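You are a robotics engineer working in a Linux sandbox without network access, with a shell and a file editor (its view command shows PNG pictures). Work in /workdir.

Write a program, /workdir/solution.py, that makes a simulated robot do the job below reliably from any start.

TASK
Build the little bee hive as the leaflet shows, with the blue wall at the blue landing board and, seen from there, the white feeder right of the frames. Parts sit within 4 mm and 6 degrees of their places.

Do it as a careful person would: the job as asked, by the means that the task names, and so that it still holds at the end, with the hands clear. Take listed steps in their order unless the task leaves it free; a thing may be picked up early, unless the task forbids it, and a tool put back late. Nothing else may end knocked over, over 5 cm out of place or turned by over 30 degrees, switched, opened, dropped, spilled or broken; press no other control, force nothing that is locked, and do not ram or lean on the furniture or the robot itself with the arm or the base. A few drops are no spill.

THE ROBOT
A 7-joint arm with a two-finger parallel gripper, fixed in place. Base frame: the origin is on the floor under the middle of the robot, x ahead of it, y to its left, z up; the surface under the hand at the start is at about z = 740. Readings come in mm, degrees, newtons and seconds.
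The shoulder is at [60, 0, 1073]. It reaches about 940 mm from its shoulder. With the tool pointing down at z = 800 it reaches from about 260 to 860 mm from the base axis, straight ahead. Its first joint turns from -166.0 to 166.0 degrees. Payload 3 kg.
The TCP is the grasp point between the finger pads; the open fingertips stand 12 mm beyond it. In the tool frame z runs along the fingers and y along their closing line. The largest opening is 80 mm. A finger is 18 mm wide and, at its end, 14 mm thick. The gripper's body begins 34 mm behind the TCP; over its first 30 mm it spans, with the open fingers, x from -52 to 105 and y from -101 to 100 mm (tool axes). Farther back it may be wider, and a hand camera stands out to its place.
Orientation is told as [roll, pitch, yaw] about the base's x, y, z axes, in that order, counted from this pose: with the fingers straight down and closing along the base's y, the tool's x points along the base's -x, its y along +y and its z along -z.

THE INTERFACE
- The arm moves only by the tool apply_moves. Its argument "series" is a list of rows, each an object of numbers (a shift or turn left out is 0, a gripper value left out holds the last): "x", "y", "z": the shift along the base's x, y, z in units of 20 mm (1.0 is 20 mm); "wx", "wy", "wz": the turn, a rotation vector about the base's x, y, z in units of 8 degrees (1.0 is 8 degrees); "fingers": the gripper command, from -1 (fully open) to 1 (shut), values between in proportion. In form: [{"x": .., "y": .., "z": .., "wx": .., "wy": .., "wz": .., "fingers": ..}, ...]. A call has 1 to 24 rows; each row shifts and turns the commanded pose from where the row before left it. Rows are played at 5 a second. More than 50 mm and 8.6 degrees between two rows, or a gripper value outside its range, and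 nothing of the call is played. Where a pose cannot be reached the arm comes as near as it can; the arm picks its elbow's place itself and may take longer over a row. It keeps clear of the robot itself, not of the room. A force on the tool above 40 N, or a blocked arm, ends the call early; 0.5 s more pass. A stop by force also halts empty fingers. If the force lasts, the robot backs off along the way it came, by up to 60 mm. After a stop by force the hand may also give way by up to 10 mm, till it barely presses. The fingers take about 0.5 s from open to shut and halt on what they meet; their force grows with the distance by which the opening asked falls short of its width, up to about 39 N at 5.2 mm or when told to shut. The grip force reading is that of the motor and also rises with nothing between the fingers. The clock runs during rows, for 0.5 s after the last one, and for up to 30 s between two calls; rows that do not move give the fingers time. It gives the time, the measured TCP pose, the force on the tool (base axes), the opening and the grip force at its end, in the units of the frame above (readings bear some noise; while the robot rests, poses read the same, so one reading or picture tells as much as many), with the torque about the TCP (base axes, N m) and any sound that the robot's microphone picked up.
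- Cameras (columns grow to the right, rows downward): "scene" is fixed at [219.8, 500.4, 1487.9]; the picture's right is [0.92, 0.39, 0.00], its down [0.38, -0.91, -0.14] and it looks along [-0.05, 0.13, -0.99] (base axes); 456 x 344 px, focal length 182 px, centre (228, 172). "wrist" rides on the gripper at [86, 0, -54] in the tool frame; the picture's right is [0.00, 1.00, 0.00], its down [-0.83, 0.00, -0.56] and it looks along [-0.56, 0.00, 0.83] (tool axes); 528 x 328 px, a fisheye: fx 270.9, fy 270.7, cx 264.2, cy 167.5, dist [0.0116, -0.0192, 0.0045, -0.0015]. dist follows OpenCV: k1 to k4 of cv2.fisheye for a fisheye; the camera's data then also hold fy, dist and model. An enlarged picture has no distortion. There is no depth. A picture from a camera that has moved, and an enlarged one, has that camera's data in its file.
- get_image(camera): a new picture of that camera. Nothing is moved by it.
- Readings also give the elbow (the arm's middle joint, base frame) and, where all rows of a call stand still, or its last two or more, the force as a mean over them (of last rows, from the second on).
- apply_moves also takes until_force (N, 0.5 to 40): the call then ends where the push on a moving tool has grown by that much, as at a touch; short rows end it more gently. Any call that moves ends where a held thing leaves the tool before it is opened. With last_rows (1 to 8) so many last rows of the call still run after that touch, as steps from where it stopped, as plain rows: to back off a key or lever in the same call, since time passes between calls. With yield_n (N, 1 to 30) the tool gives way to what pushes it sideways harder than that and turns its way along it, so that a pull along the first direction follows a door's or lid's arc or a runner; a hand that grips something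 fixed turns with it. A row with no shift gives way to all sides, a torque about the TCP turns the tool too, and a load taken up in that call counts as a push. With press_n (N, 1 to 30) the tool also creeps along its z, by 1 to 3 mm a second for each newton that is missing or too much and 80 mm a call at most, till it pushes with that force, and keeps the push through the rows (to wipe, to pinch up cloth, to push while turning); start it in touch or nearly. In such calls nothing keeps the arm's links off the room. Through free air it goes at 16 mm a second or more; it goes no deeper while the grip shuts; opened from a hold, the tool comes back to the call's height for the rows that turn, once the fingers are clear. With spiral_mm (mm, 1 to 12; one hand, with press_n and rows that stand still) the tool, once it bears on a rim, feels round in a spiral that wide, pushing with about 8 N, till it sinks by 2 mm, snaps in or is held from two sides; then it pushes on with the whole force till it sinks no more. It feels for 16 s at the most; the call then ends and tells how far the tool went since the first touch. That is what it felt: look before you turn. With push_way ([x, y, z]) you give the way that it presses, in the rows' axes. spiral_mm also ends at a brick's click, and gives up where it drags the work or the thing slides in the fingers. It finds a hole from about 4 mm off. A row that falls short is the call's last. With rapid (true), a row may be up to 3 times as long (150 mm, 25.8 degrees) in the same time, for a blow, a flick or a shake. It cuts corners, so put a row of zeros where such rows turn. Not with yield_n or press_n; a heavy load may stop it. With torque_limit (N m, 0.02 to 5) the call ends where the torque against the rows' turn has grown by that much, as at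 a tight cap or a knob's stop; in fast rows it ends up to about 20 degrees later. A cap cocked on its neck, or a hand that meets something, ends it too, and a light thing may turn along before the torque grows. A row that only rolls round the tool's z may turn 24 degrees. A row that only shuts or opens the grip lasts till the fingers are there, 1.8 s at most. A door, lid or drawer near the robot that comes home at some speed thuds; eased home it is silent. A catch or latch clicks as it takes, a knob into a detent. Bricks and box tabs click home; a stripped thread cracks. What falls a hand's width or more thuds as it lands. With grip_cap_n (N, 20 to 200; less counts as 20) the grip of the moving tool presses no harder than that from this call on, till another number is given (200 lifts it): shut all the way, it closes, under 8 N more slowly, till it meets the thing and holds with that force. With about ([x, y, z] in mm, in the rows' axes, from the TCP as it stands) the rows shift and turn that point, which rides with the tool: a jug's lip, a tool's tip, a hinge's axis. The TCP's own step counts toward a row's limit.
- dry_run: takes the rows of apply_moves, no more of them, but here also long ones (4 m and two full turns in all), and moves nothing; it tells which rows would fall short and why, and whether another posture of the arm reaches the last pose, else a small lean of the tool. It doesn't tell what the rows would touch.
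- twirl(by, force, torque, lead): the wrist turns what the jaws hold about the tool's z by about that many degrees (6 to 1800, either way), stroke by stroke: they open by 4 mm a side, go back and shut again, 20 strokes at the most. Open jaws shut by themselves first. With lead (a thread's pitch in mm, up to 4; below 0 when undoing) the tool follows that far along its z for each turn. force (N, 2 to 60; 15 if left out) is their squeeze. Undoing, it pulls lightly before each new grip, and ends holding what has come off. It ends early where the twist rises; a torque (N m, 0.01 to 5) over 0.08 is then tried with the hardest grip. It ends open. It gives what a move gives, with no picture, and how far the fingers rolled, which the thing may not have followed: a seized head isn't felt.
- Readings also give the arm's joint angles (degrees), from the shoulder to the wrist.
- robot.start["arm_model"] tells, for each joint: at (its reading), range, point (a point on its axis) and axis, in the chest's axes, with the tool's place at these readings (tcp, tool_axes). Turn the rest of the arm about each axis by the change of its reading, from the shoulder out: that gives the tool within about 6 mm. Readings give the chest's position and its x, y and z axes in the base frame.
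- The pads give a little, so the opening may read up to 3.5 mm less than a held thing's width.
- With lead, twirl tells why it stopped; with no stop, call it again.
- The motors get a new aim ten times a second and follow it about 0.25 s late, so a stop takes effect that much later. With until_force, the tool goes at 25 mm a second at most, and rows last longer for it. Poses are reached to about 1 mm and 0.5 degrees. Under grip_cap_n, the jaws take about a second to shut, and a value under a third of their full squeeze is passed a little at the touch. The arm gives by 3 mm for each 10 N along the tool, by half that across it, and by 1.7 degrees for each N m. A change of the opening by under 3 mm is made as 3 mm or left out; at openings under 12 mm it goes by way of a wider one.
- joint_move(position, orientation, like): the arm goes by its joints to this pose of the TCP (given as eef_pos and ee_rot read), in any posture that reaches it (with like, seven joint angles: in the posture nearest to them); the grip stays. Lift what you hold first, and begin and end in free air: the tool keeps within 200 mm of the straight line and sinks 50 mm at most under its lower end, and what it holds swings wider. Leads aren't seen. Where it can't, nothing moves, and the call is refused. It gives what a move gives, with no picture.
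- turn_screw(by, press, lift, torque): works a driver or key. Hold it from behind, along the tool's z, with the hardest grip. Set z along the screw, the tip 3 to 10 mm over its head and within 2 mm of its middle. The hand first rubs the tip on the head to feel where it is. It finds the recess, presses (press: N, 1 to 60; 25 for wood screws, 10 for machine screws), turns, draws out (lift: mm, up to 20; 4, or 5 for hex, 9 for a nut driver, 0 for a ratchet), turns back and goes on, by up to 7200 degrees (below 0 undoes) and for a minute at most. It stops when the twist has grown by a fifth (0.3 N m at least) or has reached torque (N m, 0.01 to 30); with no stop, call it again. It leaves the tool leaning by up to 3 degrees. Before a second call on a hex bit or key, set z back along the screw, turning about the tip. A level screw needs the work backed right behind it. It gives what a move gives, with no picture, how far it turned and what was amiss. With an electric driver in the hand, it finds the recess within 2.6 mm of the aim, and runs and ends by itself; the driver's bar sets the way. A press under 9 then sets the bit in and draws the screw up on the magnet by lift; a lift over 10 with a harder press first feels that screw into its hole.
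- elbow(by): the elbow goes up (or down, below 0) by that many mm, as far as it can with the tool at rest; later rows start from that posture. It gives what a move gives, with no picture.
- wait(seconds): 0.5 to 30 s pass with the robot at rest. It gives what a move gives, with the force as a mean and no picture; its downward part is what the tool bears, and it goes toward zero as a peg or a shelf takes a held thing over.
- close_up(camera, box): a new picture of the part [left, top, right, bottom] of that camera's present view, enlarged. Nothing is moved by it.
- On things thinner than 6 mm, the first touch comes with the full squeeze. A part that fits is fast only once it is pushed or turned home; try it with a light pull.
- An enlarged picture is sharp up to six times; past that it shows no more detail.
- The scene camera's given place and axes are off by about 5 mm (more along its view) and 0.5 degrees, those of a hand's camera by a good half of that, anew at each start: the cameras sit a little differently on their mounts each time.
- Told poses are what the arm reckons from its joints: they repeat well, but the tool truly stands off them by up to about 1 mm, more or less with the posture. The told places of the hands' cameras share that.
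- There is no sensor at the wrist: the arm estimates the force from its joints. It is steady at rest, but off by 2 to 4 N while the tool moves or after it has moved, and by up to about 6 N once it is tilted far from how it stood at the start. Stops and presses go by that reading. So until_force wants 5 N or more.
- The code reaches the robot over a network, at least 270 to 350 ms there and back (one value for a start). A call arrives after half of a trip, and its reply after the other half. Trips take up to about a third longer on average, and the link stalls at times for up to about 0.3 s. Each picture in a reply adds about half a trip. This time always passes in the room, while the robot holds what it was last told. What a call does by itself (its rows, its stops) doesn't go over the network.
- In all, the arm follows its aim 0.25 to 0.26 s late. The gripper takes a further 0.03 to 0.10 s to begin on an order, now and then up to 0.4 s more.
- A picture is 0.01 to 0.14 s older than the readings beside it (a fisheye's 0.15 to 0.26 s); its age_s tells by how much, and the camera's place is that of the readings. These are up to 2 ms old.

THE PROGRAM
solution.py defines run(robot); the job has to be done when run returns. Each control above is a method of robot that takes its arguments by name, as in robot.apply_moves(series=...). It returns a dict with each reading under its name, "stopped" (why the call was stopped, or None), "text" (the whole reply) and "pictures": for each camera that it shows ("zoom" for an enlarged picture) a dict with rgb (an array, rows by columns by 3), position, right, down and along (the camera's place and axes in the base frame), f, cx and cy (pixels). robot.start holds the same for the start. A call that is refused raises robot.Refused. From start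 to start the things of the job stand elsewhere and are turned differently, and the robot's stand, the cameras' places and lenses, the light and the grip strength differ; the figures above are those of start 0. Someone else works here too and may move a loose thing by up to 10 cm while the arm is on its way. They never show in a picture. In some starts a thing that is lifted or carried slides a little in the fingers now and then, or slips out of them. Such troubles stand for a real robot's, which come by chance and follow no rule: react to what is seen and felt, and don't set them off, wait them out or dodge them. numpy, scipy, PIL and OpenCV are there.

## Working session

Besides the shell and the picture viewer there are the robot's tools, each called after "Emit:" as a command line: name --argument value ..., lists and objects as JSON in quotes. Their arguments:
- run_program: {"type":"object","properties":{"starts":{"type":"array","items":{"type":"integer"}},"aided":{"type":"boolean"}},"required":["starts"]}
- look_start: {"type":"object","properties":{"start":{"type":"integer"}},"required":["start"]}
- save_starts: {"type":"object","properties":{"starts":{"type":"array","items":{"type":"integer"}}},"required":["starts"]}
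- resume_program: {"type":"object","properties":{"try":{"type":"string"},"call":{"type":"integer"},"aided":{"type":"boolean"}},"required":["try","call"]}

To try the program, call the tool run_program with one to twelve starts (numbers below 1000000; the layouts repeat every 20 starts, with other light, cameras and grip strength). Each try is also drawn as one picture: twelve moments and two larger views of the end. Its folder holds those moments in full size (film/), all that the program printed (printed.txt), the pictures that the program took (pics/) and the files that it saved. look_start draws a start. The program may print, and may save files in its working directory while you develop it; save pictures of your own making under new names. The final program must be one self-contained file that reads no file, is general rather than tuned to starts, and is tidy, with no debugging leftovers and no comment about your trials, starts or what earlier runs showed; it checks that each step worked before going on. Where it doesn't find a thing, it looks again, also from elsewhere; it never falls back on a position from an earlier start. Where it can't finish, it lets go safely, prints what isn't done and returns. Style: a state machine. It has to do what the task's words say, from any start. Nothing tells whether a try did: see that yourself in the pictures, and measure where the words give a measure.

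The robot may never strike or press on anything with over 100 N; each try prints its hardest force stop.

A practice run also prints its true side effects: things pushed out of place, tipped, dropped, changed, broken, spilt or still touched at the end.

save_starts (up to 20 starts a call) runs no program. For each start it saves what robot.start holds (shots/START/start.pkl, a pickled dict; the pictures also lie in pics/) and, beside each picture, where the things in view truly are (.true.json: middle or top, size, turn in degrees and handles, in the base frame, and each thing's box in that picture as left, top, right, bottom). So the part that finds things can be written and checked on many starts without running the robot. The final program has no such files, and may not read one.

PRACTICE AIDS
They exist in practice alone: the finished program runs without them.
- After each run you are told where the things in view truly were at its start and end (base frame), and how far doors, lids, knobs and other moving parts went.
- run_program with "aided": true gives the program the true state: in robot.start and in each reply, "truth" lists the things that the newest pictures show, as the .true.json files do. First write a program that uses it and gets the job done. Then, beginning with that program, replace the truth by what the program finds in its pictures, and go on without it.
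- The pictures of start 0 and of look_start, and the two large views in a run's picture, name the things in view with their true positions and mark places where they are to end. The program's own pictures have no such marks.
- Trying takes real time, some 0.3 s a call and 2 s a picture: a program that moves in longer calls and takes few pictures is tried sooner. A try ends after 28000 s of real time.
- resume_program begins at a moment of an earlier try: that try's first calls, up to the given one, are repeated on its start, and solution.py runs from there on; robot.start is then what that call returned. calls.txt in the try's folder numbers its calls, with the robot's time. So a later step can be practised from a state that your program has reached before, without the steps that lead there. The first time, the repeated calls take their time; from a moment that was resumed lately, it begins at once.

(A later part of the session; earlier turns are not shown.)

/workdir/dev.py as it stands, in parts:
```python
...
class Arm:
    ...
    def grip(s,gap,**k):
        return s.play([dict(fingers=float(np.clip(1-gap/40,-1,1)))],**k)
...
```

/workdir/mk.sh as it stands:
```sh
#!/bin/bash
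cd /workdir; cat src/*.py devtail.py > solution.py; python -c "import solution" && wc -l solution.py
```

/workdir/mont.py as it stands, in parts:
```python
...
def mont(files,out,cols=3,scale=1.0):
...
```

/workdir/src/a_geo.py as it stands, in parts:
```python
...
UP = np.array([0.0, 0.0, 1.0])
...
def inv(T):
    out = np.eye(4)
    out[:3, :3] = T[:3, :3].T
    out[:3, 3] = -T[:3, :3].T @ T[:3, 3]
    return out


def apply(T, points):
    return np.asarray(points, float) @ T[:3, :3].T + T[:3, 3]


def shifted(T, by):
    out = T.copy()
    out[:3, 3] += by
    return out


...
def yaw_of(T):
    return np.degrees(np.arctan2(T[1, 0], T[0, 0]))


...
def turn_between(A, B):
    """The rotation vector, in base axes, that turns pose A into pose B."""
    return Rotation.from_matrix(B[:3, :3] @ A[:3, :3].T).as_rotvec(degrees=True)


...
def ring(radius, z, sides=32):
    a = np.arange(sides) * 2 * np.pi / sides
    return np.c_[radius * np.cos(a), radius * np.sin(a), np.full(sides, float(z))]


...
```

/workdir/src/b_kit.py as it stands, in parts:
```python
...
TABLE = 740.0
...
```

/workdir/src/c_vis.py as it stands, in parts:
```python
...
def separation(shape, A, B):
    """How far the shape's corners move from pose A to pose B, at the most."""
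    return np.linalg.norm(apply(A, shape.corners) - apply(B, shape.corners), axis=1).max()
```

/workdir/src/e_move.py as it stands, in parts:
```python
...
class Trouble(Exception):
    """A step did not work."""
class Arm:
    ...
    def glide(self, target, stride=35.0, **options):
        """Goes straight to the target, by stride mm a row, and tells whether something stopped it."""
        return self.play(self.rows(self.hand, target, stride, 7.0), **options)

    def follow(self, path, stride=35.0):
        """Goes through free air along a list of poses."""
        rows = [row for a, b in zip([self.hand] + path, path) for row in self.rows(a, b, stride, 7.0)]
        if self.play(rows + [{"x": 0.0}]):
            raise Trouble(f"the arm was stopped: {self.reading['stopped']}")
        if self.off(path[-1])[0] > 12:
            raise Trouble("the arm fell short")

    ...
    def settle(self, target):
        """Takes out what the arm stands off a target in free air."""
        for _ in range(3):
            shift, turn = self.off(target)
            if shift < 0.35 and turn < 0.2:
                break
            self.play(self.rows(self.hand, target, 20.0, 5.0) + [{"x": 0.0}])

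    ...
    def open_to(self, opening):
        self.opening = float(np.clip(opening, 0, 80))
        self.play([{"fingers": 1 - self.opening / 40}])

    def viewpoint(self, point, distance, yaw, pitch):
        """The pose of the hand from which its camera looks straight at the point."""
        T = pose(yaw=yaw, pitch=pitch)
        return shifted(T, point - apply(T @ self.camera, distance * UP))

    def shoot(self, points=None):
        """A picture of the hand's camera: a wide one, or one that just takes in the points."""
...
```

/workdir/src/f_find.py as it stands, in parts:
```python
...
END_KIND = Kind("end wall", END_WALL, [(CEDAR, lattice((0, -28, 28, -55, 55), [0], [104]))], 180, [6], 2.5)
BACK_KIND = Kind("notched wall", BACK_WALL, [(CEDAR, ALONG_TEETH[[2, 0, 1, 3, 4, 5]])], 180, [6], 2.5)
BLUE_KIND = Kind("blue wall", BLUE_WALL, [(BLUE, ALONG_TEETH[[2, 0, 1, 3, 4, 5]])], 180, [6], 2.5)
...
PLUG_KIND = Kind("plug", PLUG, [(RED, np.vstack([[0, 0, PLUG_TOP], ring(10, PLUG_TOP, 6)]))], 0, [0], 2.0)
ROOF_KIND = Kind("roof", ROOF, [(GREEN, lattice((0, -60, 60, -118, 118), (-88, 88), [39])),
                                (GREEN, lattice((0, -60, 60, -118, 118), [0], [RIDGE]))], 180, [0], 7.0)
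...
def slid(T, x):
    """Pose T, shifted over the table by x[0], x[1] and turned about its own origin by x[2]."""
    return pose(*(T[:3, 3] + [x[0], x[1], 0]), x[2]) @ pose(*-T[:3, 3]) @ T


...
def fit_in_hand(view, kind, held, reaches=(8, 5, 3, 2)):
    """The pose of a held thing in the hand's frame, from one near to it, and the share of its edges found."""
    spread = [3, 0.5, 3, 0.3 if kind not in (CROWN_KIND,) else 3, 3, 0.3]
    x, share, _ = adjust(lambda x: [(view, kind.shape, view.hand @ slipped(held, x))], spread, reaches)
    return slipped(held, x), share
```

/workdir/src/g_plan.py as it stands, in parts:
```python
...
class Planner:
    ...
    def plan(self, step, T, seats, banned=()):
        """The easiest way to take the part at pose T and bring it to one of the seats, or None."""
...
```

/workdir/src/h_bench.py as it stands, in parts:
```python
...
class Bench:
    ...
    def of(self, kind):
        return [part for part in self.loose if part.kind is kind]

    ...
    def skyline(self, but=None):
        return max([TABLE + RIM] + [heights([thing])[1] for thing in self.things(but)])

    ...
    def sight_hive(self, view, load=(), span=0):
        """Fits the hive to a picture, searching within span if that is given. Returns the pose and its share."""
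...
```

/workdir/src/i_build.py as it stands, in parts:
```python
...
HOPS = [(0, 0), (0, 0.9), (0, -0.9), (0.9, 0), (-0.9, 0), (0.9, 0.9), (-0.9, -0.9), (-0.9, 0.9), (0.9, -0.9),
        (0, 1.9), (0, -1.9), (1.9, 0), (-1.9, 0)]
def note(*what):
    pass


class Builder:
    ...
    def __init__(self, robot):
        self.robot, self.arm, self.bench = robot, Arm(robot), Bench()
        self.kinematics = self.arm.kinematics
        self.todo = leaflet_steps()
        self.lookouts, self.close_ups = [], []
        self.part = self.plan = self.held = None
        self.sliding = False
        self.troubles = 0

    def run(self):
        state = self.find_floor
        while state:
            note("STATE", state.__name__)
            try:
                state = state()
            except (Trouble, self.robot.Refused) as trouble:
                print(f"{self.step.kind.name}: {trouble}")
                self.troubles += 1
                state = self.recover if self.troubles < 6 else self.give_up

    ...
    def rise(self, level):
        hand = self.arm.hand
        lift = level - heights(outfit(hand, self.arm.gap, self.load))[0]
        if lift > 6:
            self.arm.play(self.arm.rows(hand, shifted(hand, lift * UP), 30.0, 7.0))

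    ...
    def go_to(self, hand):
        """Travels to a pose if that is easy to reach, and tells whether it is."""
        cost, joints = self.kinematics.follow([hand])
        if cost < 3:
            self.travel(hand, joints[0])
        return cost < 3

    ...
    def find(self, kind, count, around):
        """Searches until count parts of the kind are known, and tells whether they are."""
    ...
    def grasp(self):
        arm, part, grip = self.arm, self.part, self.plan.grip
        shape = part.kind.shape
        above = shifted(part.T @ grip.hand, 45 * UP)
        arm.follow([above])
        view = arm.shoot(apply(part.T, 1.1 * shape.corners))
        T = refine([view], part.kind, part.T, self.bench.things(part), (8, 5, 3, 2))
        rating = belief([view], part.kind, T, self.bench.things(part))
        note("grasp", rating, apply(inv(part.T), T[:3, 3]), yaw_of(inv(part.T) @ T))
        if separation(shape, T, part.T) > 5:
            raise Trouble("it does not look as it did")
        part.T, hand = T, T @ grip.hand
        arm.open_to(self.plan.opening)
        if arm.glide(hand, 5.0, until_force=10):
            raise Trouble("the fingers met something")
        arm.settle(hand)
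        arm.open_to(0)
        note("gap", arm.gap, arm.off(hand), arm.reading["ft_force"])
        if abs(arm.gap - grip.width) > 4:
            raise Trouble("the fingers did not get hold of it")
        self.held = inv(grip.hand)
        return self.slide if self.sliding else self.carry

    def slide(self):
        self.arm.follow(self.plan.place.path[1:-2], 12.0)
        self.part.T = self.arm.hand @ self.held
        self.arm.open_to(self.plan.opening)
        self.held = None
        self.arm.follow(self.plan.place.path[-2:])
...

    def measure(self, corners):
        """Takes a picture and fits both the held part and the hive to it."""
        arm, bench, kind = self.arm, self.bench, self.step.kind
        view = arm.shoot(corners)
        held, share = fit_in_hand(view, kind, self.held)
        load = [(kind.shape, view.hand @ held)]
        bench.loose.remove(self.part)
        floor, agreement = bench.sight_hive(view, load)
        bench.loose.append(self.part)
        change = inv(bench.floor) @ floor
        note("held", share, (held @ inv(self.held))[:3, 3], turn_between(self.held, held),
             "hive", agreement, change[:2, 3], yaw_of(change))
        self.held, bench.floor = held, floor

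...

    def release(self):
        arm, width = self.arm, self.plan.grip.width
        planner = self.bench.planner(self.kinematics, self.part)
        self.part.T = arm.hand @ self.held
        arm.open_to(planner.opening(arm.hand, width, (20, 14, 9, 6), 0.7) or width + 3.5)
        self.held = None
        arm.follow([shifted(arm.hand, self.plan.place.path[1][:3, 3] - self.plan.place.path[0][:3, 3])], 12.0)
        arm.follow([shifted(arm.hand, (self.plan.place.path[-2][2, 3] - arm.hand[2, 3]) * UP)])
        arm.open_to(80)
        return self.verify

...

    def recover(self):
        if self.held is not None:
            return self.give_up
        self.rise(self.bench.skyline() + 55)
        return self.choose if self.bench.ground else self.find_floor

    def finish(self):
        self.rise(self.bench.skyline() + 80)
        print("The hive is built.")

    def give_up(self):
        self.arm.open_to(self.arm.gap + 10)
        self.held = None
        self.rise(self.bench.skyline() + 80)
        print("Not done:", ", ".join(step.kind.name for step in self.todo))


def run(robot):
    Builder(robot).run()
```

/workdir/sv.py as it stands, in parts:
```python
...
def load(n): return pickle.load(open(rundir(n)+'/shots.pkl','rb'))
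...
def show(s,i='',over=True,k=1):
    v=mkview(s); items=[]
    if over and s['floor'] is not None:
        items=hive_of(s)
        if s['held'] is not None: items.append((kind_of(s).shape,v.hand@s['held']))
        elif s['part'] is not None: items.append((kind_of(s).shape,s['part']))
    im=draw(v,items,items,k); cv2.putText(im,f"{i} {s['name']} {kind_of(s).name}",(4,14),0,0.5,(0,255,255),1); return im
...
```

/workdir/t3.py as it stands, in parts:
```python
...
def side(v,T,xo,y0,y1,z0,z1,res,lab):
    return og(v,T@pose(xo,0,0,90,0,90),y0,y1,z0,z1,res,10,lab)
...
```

View /workdir/pics/m.png

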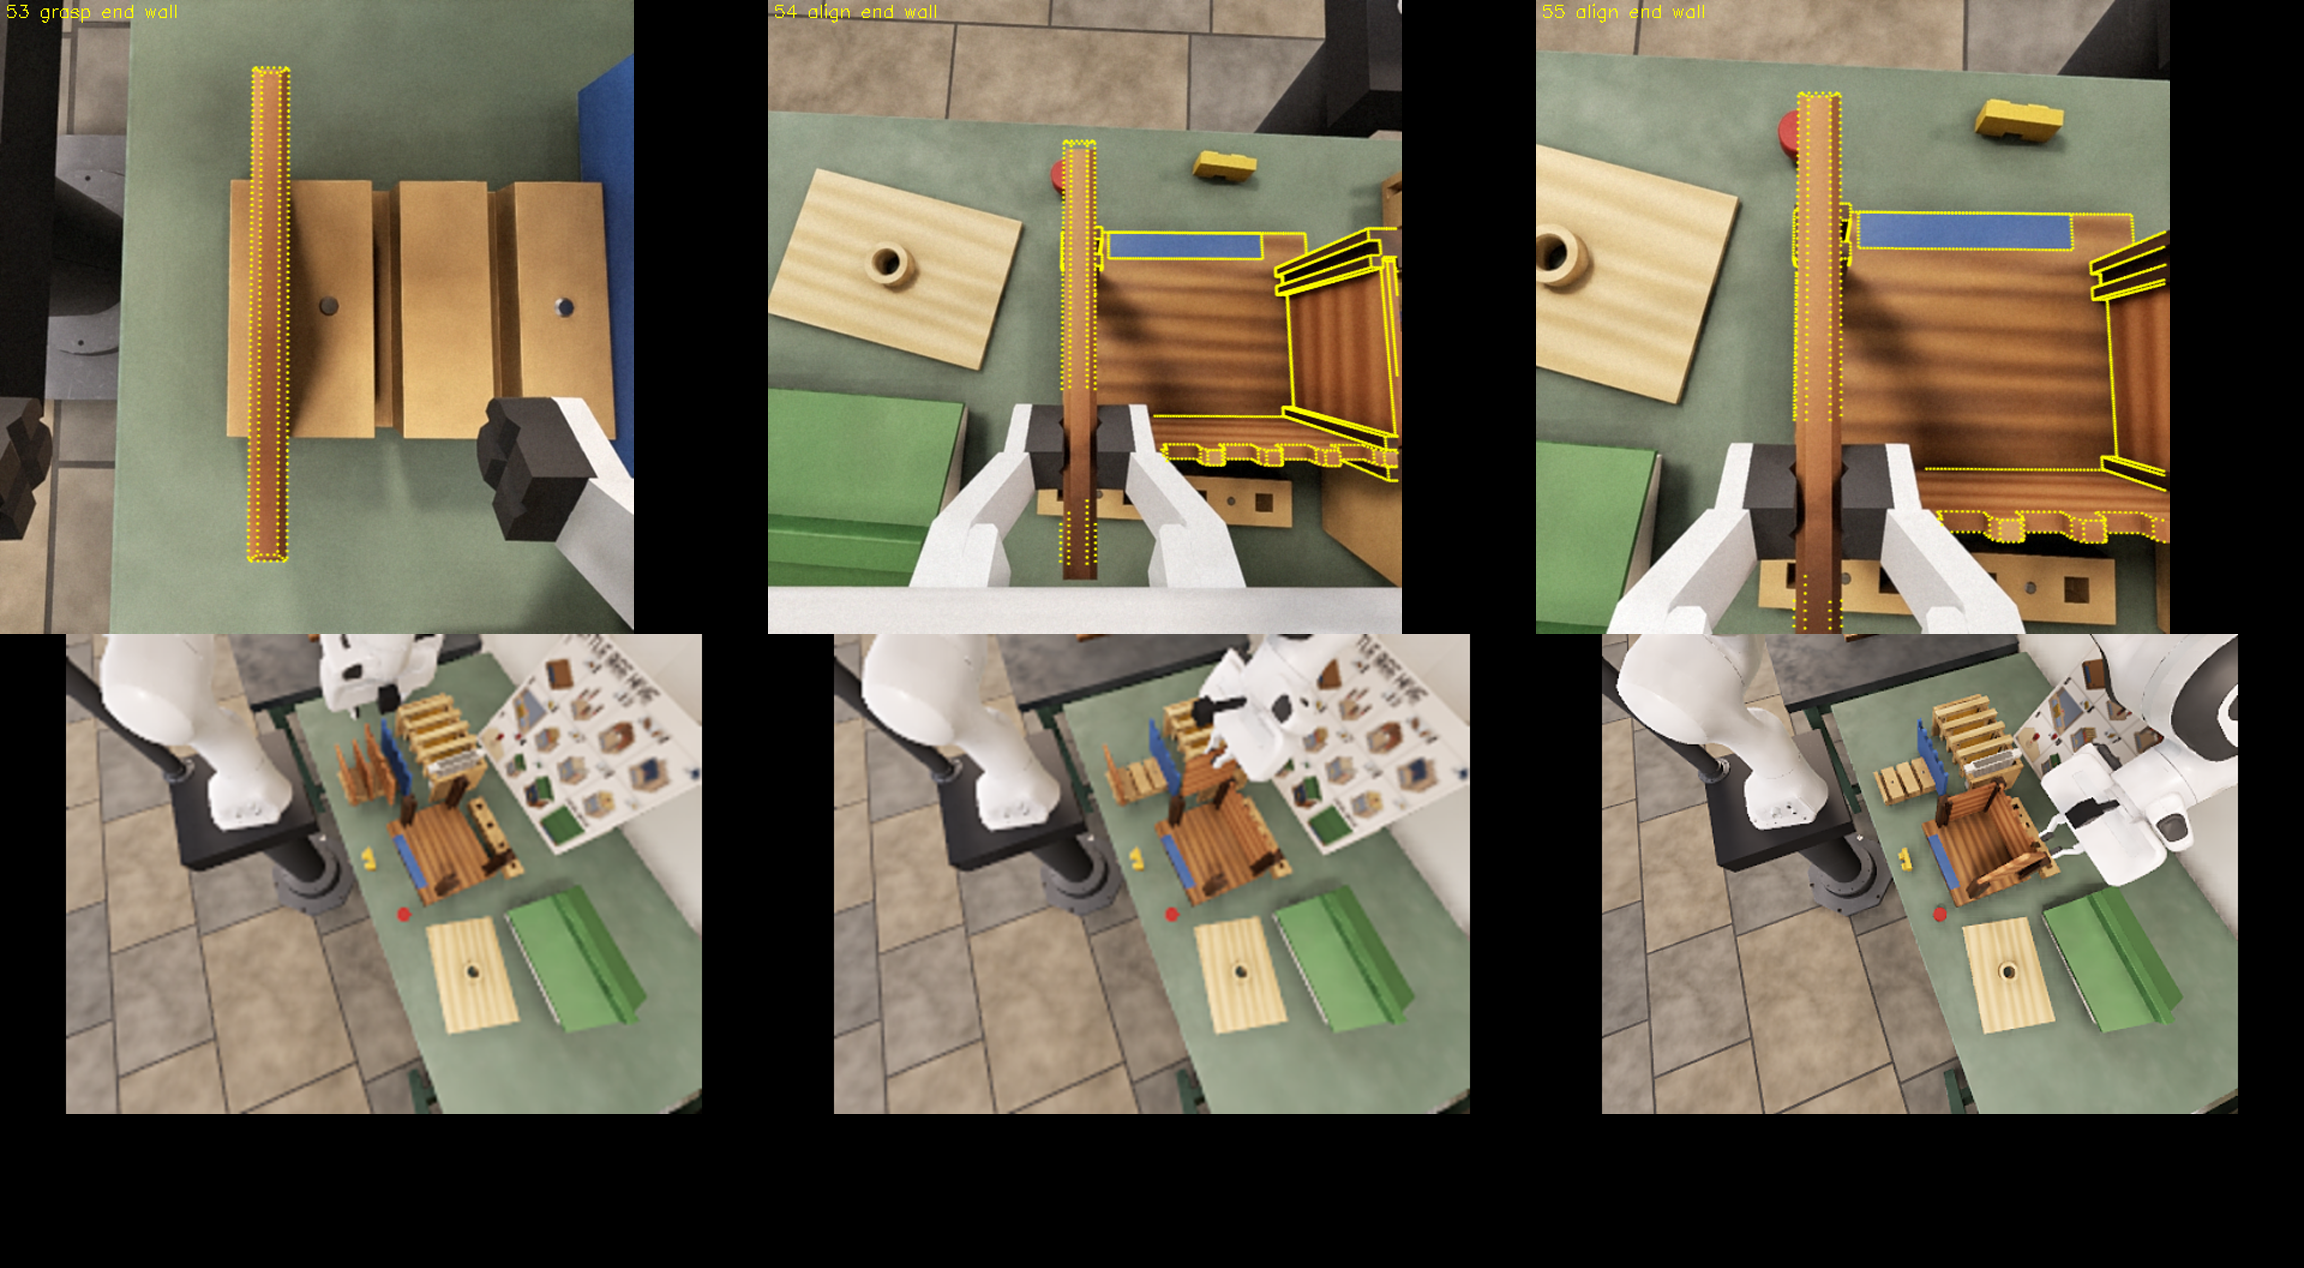

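```bash
cd /workdir && export OMP_NUM_THREADS=1 && python - <<'E'
p='/workdir/src/i_build.py'; s=open(p).read()
s=s.replace('''        self.held = inv(grip.hand)
        return self.slide if self.sliding else self.carry
''','''        self.held = inv(grip.hand)
        if self.sliding:
            return self.slide
        self.looks, share = fit_in_hand(arm.shoot(), part.kind, self.held)
        note("looks", share, (self.looks @ inv(self.held))[:3, 3], turn_between(self.held, self.looks))
        self.hops = iter(HOPS)
        return self.carry
''')
a=s.index('    def measure(self, corners):'); b=s.index('    def release(self):')
s=s[:a]+'''    def measure(self):
        """Takes a picture, fits the held part and the hive to it, and tells whether the part has slid."""
        arm, bench, kind = self.arm, self.bench, self.step.kind
        view = arm.shoot()
        looks, share = fit_in_hand(view, kind, self.looks)
        slip = separation(kind.shape, looks, self.looks)
        note("held", share, slip, (looks @ inv(self.looks))[:3, 3], turn_between(self.looks, looks))
        if slip > 2.5:
            self.held, self.looks = looks @ inv(self.looks) @ self.held, looks
        self.part.T = view.hand @ self.held
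        floor, agreement = bench.sight_hive(view)
        change = inv(bench.floor) @ floor
        note("hive", agreement, change[:2, 3], yaw_of(change))
        bench.floor = floor
        return slip > 2.5

    def align(self):
        """Brings the part to just before its seat, by what the camera sees of both."""
        arm, step = self.arm, self.step
        self.measure()
        seat = self.seat()
        hand, way = seat @ inv(self.held), seat[:3, :3] @ step.way
        before = shifted(hand, -(step.depth + 8) * way + (4 * UP if step.way[2] == 0 else 0))
        via = [shifted(hand, -50 * way + 12 * UP + k * UP) for k in (60, 0)] if step.way[2] == 0 else []
        arm.follow([*via, before], 20.0)
        self.measure()
        return self.push_in if step.way[2] == 0 else self.enter

    def push_in(self):
        arm, step, seat = self.arm, self.step, self.seat()
        hand, way = seat @ inv(self.held), seat[:3, :3] @ step.way
        arm.settle(shifted(hand, -(step.depth + 5) * way + 0.4 * UP))
        stopped = arm.glide(shifted(hand, 0.4 * UP + 0.5 * way), 1.5, until_force=8)
        note("pushed", stopped, (arm.hand[:3, 3] - hand[:3, 3]) @ way, arm.reading["ft_force"])
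        return self.release

    def enter(self):
        """Feels the part into the mouth of its seat, each time a little to another side."""
        arm, step, seat = self.arm, self.step, self.seat()
        hop = next(self.hops, None)
        if hop is None:
            raise Trouble("it does not go in")
        depth = step.depth - self.plan.drop
        self.aim = shifted(seat @ inv(self.held), seat[:3, :2] @ hop + self.plan.drop * UP)
        arm.settle(shifted(self.aim, (depth + 3) * UP))
        if depth < 10:
            return self.lower
        stopped = arm.glide(shifted(self.aim, (depth - 7) * UP), 1.2, until_force=7)
        note("entry", hop, stopped, arm.hand[2, 3] - self.aim[2, 3], arm.reading["ft_force"], arm.reading["torque"])
        if stopped or step.kind in (END_KIND, BACK_KIND, BLUE_KIND) and self.measure():
            arm.follow([shifted(arm.hand, 20 * UP)], 7.0)
            self.measure()
            return self.enter
        return self.lower

    def lower(self):
        """Lowers the part till it bears on its seat."""
        arm, aim = self.arm, self.aim
        stopped = arm.glide(shifted(aim, 3 * UP), 4.0, until_force=12)
        note("slide", stopped, arm.hand[2, 3] - aim[2, 3], arm.reading["ft_force"], arm.reading["torque"])
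        stopped = arm.glide(shifted(aim, -(0 if self.plan.drop else 14) * UP), 1.0, until_force=7)
        note("seat", stopped, arm.hand[2, 3] - aim[2, 3], arm.reading["ft_force"], arm.reading["torque"])
        if arm.hand[2, 3] - aim[2, 3] > 3 and self.step.kind not in (ROOF_KIND, PLUG_KIND):
            raise Trouble("it does not go home")
        return self.release

'''+s[b:]
a=s.index('    def recover(self):'); b=s.index('    def finish(self):')
s=s[:a]+'''    def recover(self):
        if self.held is not None and self.arm.gap < self.plan.grip.width - 4:
            return self.retrieve
        if self.held is not None:
            return self.give_up
        self.rise(self.bench.skyline() + 55)
        return self.choose if self.bench.ground else self.find_floor

    def retrieve(self):
        """Looks for a part that has fallen."""
        part, below = self.part, apply(self.arm.hand @ self.held, self.step.kind.shape.centre)
        note("dropped from", below, "rest", part.T[:3, 3])
        self.part = self.held = None
        self.bench.loose.remove(part)
        self.rise(self.bench.skyline() + 55)
        self.arm.open_to(80)
        below[2] = TABLE + 40
        azimuth = self.kinematics.azimuth(below)
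        for turn, pitch in ((-70, 10), (70, 10), (0, 25)):
            if self.go_to(self.arm.viewpoint(below, 360, azimuth + turn, pitch)):
                self.arm.shoot(below + ring(170, 0, 8))
        self.close_ups = []
        self.find(part.kind, len(self.bench.of(part.kind)) + 1, below)
        return self.choose

'''+s[b:]
s=s.replace("self.part = self.plan = self.held = None\n        self.sliding","self.part = self.plan = self.held = self.looks = self.hops = self.aim = None\n        self.sliding")
s=s.replace("if self.troubles < 6 else","if self.troubles < 3 else")
open(p,'w').write(s)
E
./mk.sh
```

```text
1485 solution.py
```

Emit:
run_program --starts '[0,2,3,5,10,13]'

```text
start 0: the program ran to its end; ended at 340 s after 193 calls; force stops 0; side effects: none; picture: runs/011_start0/film.png
truly, at the start (base frame, mm): hive floor board middle [274.0, 540.0, 752.0], turned 91.0 degrees; corner post middle [210.0, 693.0, 807.0], turned 0.0 degrees; corner post middle [270.0, 693.0, 807.0], turned 90.0 degrees; corner post middle [330.0, 693.0, 807.0], turned 0.0 degrees; corner post middle [390.0, 693.0, 807.0], turned 90.0 degrees; end wall middle [20.0, 384.0, 798.0], turned 0.0 degrees; end wall middle [20.0, 430.0, 798.0], turned 0.0 degrees; notched wall middle [20.0, 476.0, 798.0], turned 0.0 degrees; entrance wall middle [20.0, 522.0, 798.0], turned 0.0 degrees; comb frame middle [-84.0, 653.0, 796.0], turned 0.0 degrees; comb frame middle [-37.0, 653.0, 796.0], turned 0.0 degrees; comb frame middle [10.0, 653.0, 796.0], turned 0.0 degrees; comb frame middle [57.0, 653.0, 796.0], turned 0.0 degrees; syrup feeder middle [104.0, 653.0, 798.0], turned 0.0 degrees; entrance block middle [432.0, 463.0, 752.0], turned 56.0 degrees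; crown board middle [607.0, 436.0, 751.0], turned -4.0 degrees
truly, at the end (base frame, mm): hive floor board middle [275.0, 539.0, 752.0], turned 92.0 degrees; corner post middle [197.0, 436.0, 808.0], turned -178.0 degrees; corner post middle [191.0, 637.0, 807.0], turned 92.0 degrees; corner post middle [323.0, 641.0, 807.0], turned 2.0 degrees; corner post middle [329.0, 441.0, 807.0], turned -89.0 degrees; end wall middle [20.0, 384.0, 798.0], turned 0.0 degrees; end wall middle [20.0, 430.0, 798.0], turned 0.0 degrees; notched wall middle [194.0, 536.0, 816.0], turned 92.0 degrees; entrance wall middle [20.0, 522.0, 798.0], turned 0.0 degrees; comb frame middle [-84.0, 653.0, 796.0], turned 0.0 degrees; comb frame middle [-37.0, 653.0, 796.0], turned 0.0 degrees; comb frame middle [10.0, 653.0, 796.0], turned 0.0 degrees; comb frame middle [57.0, 653.0, 796.0], turned 0.0 degrees; syrup feeder middle [104.0, 653.0, 798.0], turned 0.0 degrees; entrance block middle [432.0, 463.0, 752.0], turned 56.0 degrees; crown board middle [607.0, 436.0, 751.0], turned -4.0 degrees
notched wall: it does not go home
Not done: notched wall, end wall, end wall, blue wall, entrance block, frame, frame, frame, frame, feeder, crown board, plug, roof
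t=340 cpu=45 shots=47

start 2: the program ran to its end; ended at 1076 s after 627 calls; force stops 0; side effects: none; picture: runs/011_start2/film.png
truly, at the start (base frame, mm): hive floor board middle [365.0, 520.0, 752.0], turned -5.0 degrees; corner post middle [260.0, 693.0, 807.0], turned 0.0 degrees; corner post middle [320.0, 693.0, 807.0], turned 90.0 degrees; corner post middle [380.0, 693.0, 807.0], turned 0.0 degrees; corner post middle [440.0, 693.0, 807.0], turned 90.0 degrees; end wall middle [70.0, 384.0, 798.0], turned 0.0 degrees; end wall middle [70.0, 430.0, 798.0], turned 0.0 degrees; notched wall middle [70.0, 476.0, 798.0], turned 0.0 degrees; entrance wall middle [70.0, 522.0, 798.0], turned 0.0 degrees; comb frame middle [-34.0, 653.0, 796.0], turned 0.0 degrees; comb frame middle [13.0, 653.0, 796.0], turned 0.0 degrees; comb frame middle [60.0, 653.0, 796.0], turned 0.0 degrees; comb frame middle [107.0, 653.0, 796.0], turned 0.0 degrees; syrup feeder middle [154.0, 653.0, 798.0], turned 0.0 degrees; entrance block middle [188.0, 421.0, 752.0], turned -65.0 degrees; crown board middle [692.0, 484.0, 751.0], turned -12.0 degrees
truly, at the end (base frame, mm): hive floor board middle [366.0, 524.0, 752.0], turned -5.0 degrees; corner post middle [273.0, 614.0, 808.0], turned 85.0 degrees; corner post middle [261.0, 482.0, 808.0], turned 175.0 degrees; corner post middle [473.0, 596.0, 807.0], turned -5.0 degrees; corner post middle [461.0, 464.0, 807.0], turned -95.0 degrees; end wall middle [267.0, 548.0, 816.0], turned 85.0 degrees; end wall middle [467.0, 530.0, 816.0], turned 85.0 degrees; notched wall middle [372.0, 605.0, 816.0], turned 175.0 degrees; entrance wall middle [360.0, 474.0, 816.0], turned -5.0 degrees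; comb frame middle [295.0, 546.0, 823.0], turned -5.0 degrees; comb frame middle [366.0, 538.0, 823.0], turned -5.0 degrees; comb frame middle [331.0, 543.0, 823.0], turned -5.0 degrees; comb frame middle [114.0, 651.0, 796.0], turned 6.0 degrees; syrup feeder middle [154.0, 653.0, 798.0], turned -1.0 degrees; entrance block middle [361.0, 455.0, 776.0], turned -9.0 degrees; crown board middle [692.0, 484.0, 751.0], turned -12.0 degrees
entrance block: the fingers did not get hold of it
entrance block: it has moved
frame: the arm was stopped: stopped in row 5: the held thing left the tool; the commanded pose is now the measured one
frame: it has moved
frame: there is no way to move it
frame: there is no way to move it
frame: there is no way to move it
Not done: frame, feeder, crown board, plug, roof
t=1076 cpu=137 shots=152

start 3: the program ran to its end; ended at 264 s after 147 calls; force stops 0; side effects: none; picture: runs/011_start3/film.png
truly, at the start (base frame, mm): hive floor board middle [444.0, -332.0, 752.0], turned -87.0 degrees; corner post middle [593.0, -260.0, 807.0], turned -90.0 degrees; corner post middle [593.0, -320.0, 807.0], turned 0.0 degrees; corner post middle [593.0, -380.0, 807.0], turned -90.0 degrees; corner post middle [593.0, -440.0, 807.0], turned 0.0 degrees; end wall middle [284.0, -70.0, 798.0], turned -90.0 degrees; end wall middle [330.0, -70.0, 798.0], turned -90.0 degrees; notched wall middle [376.0, -70.0, 798.0], turned -90.0 degrees; entrance wall middle [422.0, -70.0, 798.0], turned -90.0 degrees; comb frame middle [553.0, 34.0, 796.0], turned -90.0 degrees; comb frame middle [553.0, -13.0, 796.0], turned -90.0 degrees; comb frame middle [553.0, -60.0, 796.0], turned -90.0 degrees; comb frame middle [553.0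, -107.0, 796.0], turned -90.0 degrees; syrup feeder middle [553.0, -154.0, 798.0], turned -90.0 degrees; entrance block middle [262.0, -294.0, 752.0], turned 85.0 degrees; crown board middle [387.0, -628.0, 751.0], turned -102.0 degrees
truly, at the end (base frame, mm): hive floor board middle [444.0, -332.0, 752.0], turned -87.0 degrees; corner post middle [593.0, -260.0, 807.0], turned -90.0 degrees; corner post middle [593.0, -320.0, 807.0], turned 0.0 degrees; corner post middle [458.0, -230.0, 777.0], turned 90.0 degrees; corner post middle [593.0, -440.0, 807.0], turned 0.0 degrees; end wall middle [284.0, -70.0, 798.0], turned -90.0 degrees; end wall middle [330.0, -70.0, 798.0], turned -90.0 degrees; notched wall middle [376.0, -70.0, 798.0], turned -90.0 degrees; entrance wall middle [422.0, -70.0, 798.0], turned -90.0 degrees; comb frame middle [553.0, 34.0, 796.0], turned -90.0 degrees; comb frame middle [553.0, -13.0, 796.0], turned -90.0 degrees; comb frame middle [553.0, -60.0, 796.0], turned -90.0 degrees; comb frame middle [553.0, -107.0, 796.0], turned -90.0 degrees; syrup feeder middle [553.0, -154.0, 798.0], turned -90.0 degrees; entrance block middle [262.0, -294.0, 752.0], turned 85.0 degrees; crown board middle [387.0, -628.0, 751.0], turned -102.0 degrees
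post: it does not go in
Not done: post, post, post, post, notched wall, end wall, end wall, blue wall, entrance block, frame, frame, frame, frame, feeder, crown board, plug, roof
t=264 cpu=47 shots=40

start 5: the program ran to its end; ended at 500 s after 300 calls; force stops 0; side effects: none; picture: runs/011_start5/film.png
truly, at the start (base frame, mm): hive floor board middle [354.0, 455.0, 752.0], turned -2.0 degrees; corner post middle [260.0, 643.0, 807.0], turned 0.0 degrees; corner post middle [320.0, 643.0, 807.0], turned 90.0 degrees; corner post middle [380.0, 643.0, 807.0], turned 0.0 degrees; corner post middle [440.0, 643.0, 807.0], turned 90.0 degrees; end wall middle [70.0, 334.0, 798.0], turned 0.0 degrees; end wall middle [70.0, 380.0, 798.0], turned 0.0 degrees; notched wall middle [70.0, 426.0, 798.0], turned 0.0 degrees; entrance wall middle [70.0, 472.0, 798.0], turned 0.0 degrees; comb frame middle [-34.0, 603.0, 796.0], turned 0.0 degrees; comb frame middle [13.0, 603.0, 796.0], turned 0.0 degrees; comb frame middle [60.0, 603.0, 796.0], turned 0.0 degrees; comb frame middle [107.0, 603.0, 796.0], turned 0.0 degrees; syrup feeder middle [214.0, 689.0, 784.0], turned -180.0 degrees; entrance block middle [282.0, 314.0, 752.0], turned -3.0 degrees; crown board middle [670.0, 395.0, 751.0], turned -1.0 degrees
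truly, at the end (base frame, mm): hive floor board middle [353.0, 456.0, 752.0], turned -1.0 degrees; corner post middle [254.0, 540.0, 808.0], turned 89.0 degrees; corner post middle [454.0, 536.0, 808.0], turned -1.0 degrees; corner post middle [452.0, 403.0, 807.0], turned -91.0 degrees; corner post middle [252.0, 405.0, 808.0], turned 179.0 degrees; end wall middle [70.0, 334.0, 798.0], turned 0.0 degrees; end wall middle [253.0, 471.0, 887.0], turned 89.0 degrees; notched wall middle [354.0, 538.0, 817.0], turned 179.0 degrees; entrance wall middle [70.0, 472.0, 798.0], turned 0.0 degrees; comb frame middle [-34.0, 603.0, 796.0], turned 0.0 degrees; comb frame middle [13.0, 603.0, 796.0], turned 0.0 degrees; comb frame middle [60.0, 603.0, 796.0], turned 0.0 degrees; comb frame middle [107.0, 603.0, 796.0], turned 0.0 degrees; syrup feeder middle [214.0, 689.0, 784.0], turned -180.0 degrees; entrance block middle [282.0, 314.0, 752.0], turned -3.0 degrees; crown board middle [670.0, 395.0, 751.0], turned -1.0 degrees
end wall: it does not go home
Not done: end wall, end wall, blue wall, entrance block, frame, frame, frame, frame, feeder, crown board, plug, roof
t=499 cpu=51 shots=68

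start 10: the program ran to its end; ended at 739 s after 422 calls; force stops 0; side effects: none; picture: runs/011_start10/film.png
truly, at the start (base frame, mm): hive floor board middle [338.0, 458.0, 752.0], turned -4.0 degrees; corner post middle [260.0, 643.0, 807.0], turned 0.0 degrees; corner post middle [320.0, 643.0, 807.0], turned 90.0 degrees; corner post middle [380.0, 643.0, 807.0], turned 0.0 degrees; corner post middle [440.0, 643.0, 807.0], turned 90.0 degrees; end wall middle [70.0, 334.0, 798.0], turned 0.0 degrees; end wall middle [70.0, 380.0, 798.0], turned 0.0 degrees; notched wall middle [70.0, 426.0, 798.0], turned 0.0 degrees; entrance wall middle [70.0, 472.0, 798.0], turned 0.0 degrees; comb frame middle [-34.0, 603.0, 796.0], turned 0.0 degrees; comb frame middle [13.0, 603.0, 796.0], turned 0.0 degrees; comb frame middle [60.0, 603.0, 796.0], turned 0.0 degrees; comb frame middle [107.0, 603.0, 796.0], turned 0.0 degrees; syrup feeder middle [154.0, 603.0, 798.0], turned 0.0 degrees; entrance block middle [518.0, 384.0, 752.0], turned 145.0 degrees; crown board middle [726.0, 371.0, 751.0], turned -176.0 degrees
truly, at the end (base frame, mm): hive floor board middle [337.0, 458.0, 752.0], turned -4.0 degrees; corner post middle [443.0, 531.0, 807.0], turned -4.0 degrees; corner post middle [433.0, 400.0, 807.0], turned -94.0 degrees; corner post middle [243.0, 547.0, 807.0], turned 86.0 degrees; corner post middle [233.0, 415.0, 807.0], turned 176.0 degrees; end wall middle [70.0, 334.0, 798.0], turned 0.0 degrees; end wall middle [238.0, 481.0, 816.0], turned -94.0 degrees; notched wall middle [343.0, 539.0, 816.0], turned 175.0 degrees; entrance wall middle [70.0, 472.0, 798.0], turned 0.0 degrees; comb frame middle [-34.0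, 603.0, 796.0], turned 0.0 degrees; comb frame middle [13.0, 603.0, 796.0], turned 0.0 degrees; comb frame middle [60.0, 603.0, 796.0], turned 0.0 degrees; comb frame middle [107.0, 603.0, 796.0], turned 0.0 degrees; syrup feeder middle [154.0, 603.0, 798.0], turned 0.0 degrees; entrance block middle [518.0, 384.0, 752.0], turned 145.0 degrees; crown board middle [726.0, 371.0, 751.0], turned -176.0 degrees
end wall: it is not to be seen
end wall: it is not to be seen
end wall: it is not to be seen
Not done: end wall, blue wall, entrance block, frame, frame, frame, frame, feeder, crown board, plug, roof
t=739 cpu=107 shots=137

start 13: the program ran to its end; ended at 503 s after 289 calls; force stops 0; side effects: none; picture: runs/011_start13/film.png
truly, at the start (base frame, mm): hive floor board middle [453.0, -438.0, 752.0], turned -89.0 degrees; corner post middle [593.0, -360.0, 807.0], turned -90.0 degrees; corner post middle [593.0, -420.0, 807.0], turned 0.0 degrees; corner post middle [593.0, -480.0, 807.0], turned -90.0 degrees; corner post middle [593.0, -540.0, 807.0], turned 0.0 degrees; end wall middle [284.0, -170.0, 798.0], turned -90.0 degrees; end wall middle [330.0, -170.0, 798.0], turned -90.0 degrees; notched wall middle [376.0, -170.0, 798.0], turned -90.0 degrees; entrance wall middle [422.0, -170.0, 798.0], turned -90.0 degrees; comb frame middle [553.0, -66.0, 796.0], turned -90.0 degrees; comb frame middle [553.0, -113.0, 796.0], turned -90.0 degrees; comb frame middle [553.0, -160.0, 796.0], turned -90.0 degrees; comb frame middle [553.0, -207.0, 796.0], turned -90.0 degrees; syrup feeder middle [553.0, -254.0, 798.0], turned -90.0 degrees; entrance block middle [297.0, -272.0, 752.0], turned 17.0 degrees; crown board middle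 [332.0, -755.0, 751.0], turned -90.0 degrees
truly, at the end (base frame, mm): hive floor board middle [448.0, -438.0, 752.0], turned -87.0 degrees; corner post middle [535.0, -533.0, 807.0], turned -87.0 degrees; corner post middle [524.0, -333.0, 807.0], turned 3.0 degrees; corner post middle [403.0, -540.0, 807.0], turned -177.0 degrees; corner post middle [392.0, -341.0, 807.0], turned 92.0 degrees; end wall middle [284.0, -170.0, 798.0], turned -90.0 degrees; end wall middle [330.0, -170.0, 798.0], turned -90.0 degrees; notched wall middle [376.0, -170.0, 798.0], turned -90.0 degrees; entrance wall middle [422.0, -170.0, 798.0], turned -90.0 degrees; comb frame middle [553.0, -66.0, 796.0], turned -90.0 degrees; comb frame middle [553.0, -113.0, 796.0], turned -90.0 degrees; comb frame middle [553.0, -160.0, 796.0], turned -90.0 degrees; comb frame middle [553.0, -207.0, 796.0], turned -90.0 degrees; syrup feeder middle [553.0, -254.0, 798.0], turned -90.0 degrees; entrance block middle [297.0, -272.0, 752.0], turned 17.0 degrees; crown board middle [332.0, -755.0, 751.0], turned -90.0 degrees
post: the arm was stopped: stopped in row 3: the held thing left the tool; the commanded pose is now the measured one
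post: it does not go in
Not done: post, notched wall, end wall, end wall, blue wall, entrance block, frame, frame, frame, frame, feeder, crown board, plug, roof
t=503 cpu=93 shots=77
```

```bash
cd /workdir && cat > nt.sh <<'E'
#!/bin/bash
# nt.sh run n  -> last n notes
grep -v "STATE\|hint" /workdir/runs/$1*/notes.txt | tr '\n' '~' | sed 's/~   shot \([0-9]*\)/ #\1/g' | tr '~' '\n' | tail -${2:-20} | head -${3:-1000} | cut -c1-150
E
chmod +x nt.sh; ./nt.sh 011_start0 17; echo; ./nt.sh 011_start3 32 16; echo; ./nt.sh 011_start5 16; echo; grep -h "cal " runs/011*/notes.txt
```

```text
292 verify 0.95 0.14 [0.24,-0.66] -1.03
292 plan notched wall False 0.06 [0.,0.,86.] 0. #41
296 approach 0.72 0.63 #42
298 grasp 0.72 [0.36,-0.27,0.] 0.01
308 gap 9. [1.24,0.01] [0.6,-0.6,-0.2] #43
308 looks 0.79 [-0.24,0.25,-0.55] [0.01,0.37,0.1] #44
318 held 0.82 0.3 [-0.03,0.01,-0.08] [0.,0.1,0.02]
318 hive 0.98 [0.06,0.24] 0.12 #45
320 held 0.8 0.24 [-0.02,-0.,-0.05] [0.01,0.08,0.01]
320 hive 0.98 [0.05,-0.15] 0.04
327 entry [0.,0.] False 97.4 [2.,-0.3,-1.3] [0.18,0.23,0.07] #46
327 held 0.81 0.29 [-0.02,0.01,-0.1] [0.04,0.08,0.01]
327 hive 0.98 [0.06,-0.01] -0.05
334 slide True 12. [-2.1,2.4,0.5] [0.2,0.04,-0.12]
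336 seat True 11.5 [-3.,1.7,-0.2] [0.14,-0.1,-0.07]
336 PRINT notched wall: it does not go home
340 PRINT Not done: notched wall, end wall, end wall, blue wall, entrance block, frame, frame, frame, frame, feeder, crown board, plug, roof

182 entry [0.9,0.] True 17.6 [-1.2,0.9,-1.9] [-0.09,0.06,0.11] #30
183 held 0.82 0.94 [-0.22,-0.05,0.3] [0.07,0.34,0.03]
183 hive 1. [0.28,-0.26] -0.
190 entry [-0.9,0.] True 17.7 [-3.,0.7,0.7] [-0.02,-0.24,-0.06] #31
192 held 0.84 0.97 [-0.15,-0.06,0.28] [0.07,0.39,0.03]
192 hive 1. [-0.31,0.13] 0.01
198 entry [0.9,0.9] True 17.9 [-2.1,-0.7,1.2] [0.1,-0.1,-0.01] #32
200 held 0.82 1.03 [-0.13,0.,0.3] [0.03,0.44,0.04]
200 hive 1. [0.06,0.25] 0.03
207 entry [-0.9,-0.9] True 17.7 [-2.3,-0.8,0.8] [0.06,-0.16,0.09] #33
209 held 0.81 0.96 [-0.04,-0.1,0.26] [0.09,0.45,0.03]
209 hive 1. [0.09,0.11] -0.03
216 entry [-0.9,0.9] True 17.8 [-2.3,1.3,2.2] [0.05,0.24,0.04] #34
218 held 0.82 1.24 [-0.26,-0.09,0.36] [0.1,0.47,0.03]
218 hive 1. [-0.03,-0.4] -0.01
224 entry [0.9,-0.9] True 17.8 [-3.8,1.6,2.] [-0.16,-0.3,0.12] #35

451 plan end wall False 0.02 [0.,0.,94.] 0. #62
460 approach 0.65 0.78 #63
463 grasp 0.62 [-0.34,-0.11,0.] 0.04
473 gap 8.9 [0.93,0.23] [-1.,1.2,1.2] #64
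473 looks 0.87 [-0.73,0.33,-0.49] [-0.25,0.14,0.03] #65
483 held 0.8 4.36 [-0.79,0.02,-0.88] [0.24,1.66,0.04]
483 hive 0.85 [-0.16,-0.4] 0.19 #66
485 held 0.77 1.27 [0.23,0.,0.2] [0.2,-0.48,-0.01]
485 hive 0.84 [0.08,-0.1] 0.
492 entry [0.,0.] False 101.3 [-0.5,-0.1,6.1] [-0.04,-0.11,0.1] #67
492 held 0.75 0.86 [-0.26,0.04,-0.05] [0.29,0.22,0.]
492 hive 0.81 [0.07,0.19] 0.04
494 slide True 96.6 [-0.7,1.,0.7] [-0.17,-0.16,0.05]
496 seat True 95.9 [-1.1,1.6,1.1] [-0.28,-0.1,0.1]
496 PRINT end wall: it does not go home
499 PRINT Not done: end wall, end wall, blue wall, entrance block, frame, frame, frame, frame, feeder, crown board, plug, roof

26 cal [-0.15,-0.68,1.32] 0.97 [0.86,0.89,0.88,0.89] [275.55,540.72] 91.3
28 cal [-3.88,-3.51,-1.74] 0.95 [0.89,0.89,0.88,0.72] [337.86,456.35] -4.34
27 cal [0.63,-2.29,-0.8] 0.94 [0.89,0.89,0.89,0.83] [452.23,-438.46] -88.82
27 cal [-1.42,-2.27,2.7] 0.91 [0.89,0.87,0.83,0.84] [365.92,519.27] -5.07
28 cal [1.38,3.5,2.76] 0.93 [0.89,0.89,0.89,0.89] [442.86,-331.72] -87.58
29 cal [-1.15,-2.43,-1.28] 0.97 [0.67,0.89,0.89,0.74] [353.49,455.15] -1.53
```

```bash
cd /workdir && export OMP_NUM_THREADS=1 && ./nt.sh 011_start3 62 14; ./nt.sh 011_start0 52 36; python - <<'E'
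from sv import *
A=load('011_start3'); B=load('011_start0'); C=load('011_start5')
mont([show(A[i],i) for i in (24,25,26,27)]+[show(B[i],i) for i in (40,46)]+[show(C[i],i) for i in (64,67)],'pics/m.png',4,0.95)
E
```

```text
87 examined feeder 0.17 [826.9,-85.52,827.5] 92.61
87 examined feeder 0.56 [552.5,-153.54,841.4] -0.06
87 examined frame 0.89 [552.24,-59.94,841.4] -0.12
87 examined frame 0.89 [552.61,-106.77,841.4] -0.1 #18
96 examined frame 0.89 [552.71,33.84,841.4] -0.1
96 examined frame 0.65 [552.66,-13.12,841.4] -0.1 #19
107 examined post 0.8 [592.22,-379.96,764.] -90.53
107 examined post 0.76 [592.43,-439.73,764.] 0.67
107 examined post 0.79 [592.3,-320.07,764.] 0.12
107 examined post 0.83 [592.3,-259.6,764.] -90.4 #20
114 examined entrance block 0.76 [260.74,-292.84,740.] 84.97 #21
118 examined plug 0.59 [291.3,-454.75,740.] 0.
118 plan post False 0.08 [0.,0.,92.] 0. #22
123 approach 0.81 0.9 #23
160 gap 25.9 [0.39,0.29] [0.5,0.3,-1.] #25
160 looks 0.76 [1.43,0.13,-0.52] [0.09,0.6,0.] #26
169 held 0.86 0.28 [0.18,0.01,-0.13] [0.04,0.15,0.]
169 hive 1. [-0.43,-1.24] 0.1 #27
171 held 0.78 0.28 [0.06,0.02,-0.04] [0.05,0.16,-0.02]
171 hive 1. [0.06,0.72] 0.02
179 entry [0.,0.] False 10.7 [-1.3,1.2,1.1] [-0.01,-0.18,0.05]
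180 slide False 3.4 [-0.6,-0.4,0.6] [0.16,-0.15,0.01]
182 seat True 0.1 [-0.9,-0.7,1.5] [0.08,-0.13,0.05] #28
189 verify 0.99 0.8 [0.04,0.6] 0.11
189 plan post False 0.01 [0.,0.,92.] 0. #29
195 approach 0.81 0.74 #30
198 grasp 0.79 [-0.1,-0.35,0.] -0.07
208 gap 25.9 [0.12,0.53] [-0.2,0.6,-1.] #31
208 looks 0.82 [0.97,0.21,-0.11] [0.15,0.94,0.02] #32
216 held 0.83 0.38 [-0.21,0.02,0.27] [-0.05,-0.06,-0.04]
216 hive 0.98 [-0.32,0.58] -0.22 #33
219 held 0.85 0.48 [0.08,0.08,-0.04] [-0.11,0.28,-0.03]
219 hive 0.97 [-0.15,-0.66] -0.02
226 entry [0.,0.] False 11.5 [-0.4,0.2,0.4] [-0.01,0.,0.08]
228 slide False 3. [-1.1,-0.4,1.4] [0.1,-0.2,0.04]
230 seat True -0.1 [0.,-0.7,2.] [0.07,-0.04,0.07] #34
238 verify 0.98 0.85 [-0.65,0.13] -0.02
238 plan post False 0.13 [0.,0.,92.] 0. #35
246 approach 0.81 0.53 #36
248 grasp 0.85 [-0.54,0.4,0.] -0.43
259 gap 25.9 [0.61,0.3] [0.1,2.,0.] #37
259 looks 0.78 [0.2,0.38,0.57] [-0.34,-0.05,-0.11] #38
271 held 0.94 2.12 [1.66,0.03,-0.52] [0.03,1.19,-0.11]
271 hive 0.97 [-0.2,0.38] 0.24 #39
274 held 0.89 2.23 [1.72,0.05,-0.58] [0.04,1.31,-0.12]
274 hive 0.96 [0.17,-0.41] -0.11
281 entry [0.,0.] False 10.8 [-1.,-0.9,1.2] [0.25,-0.11,0.09]
282 slide False 3.2 [0.2,1.1,0.3] [-0.11,-0.05,0.06]
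284 seat True -0.7 [0.3,1.2,2.1] [-0.16,-0.09,0.01] #40
292 verify 0.95 0.14 [0.24,-0.66] -1.03
```

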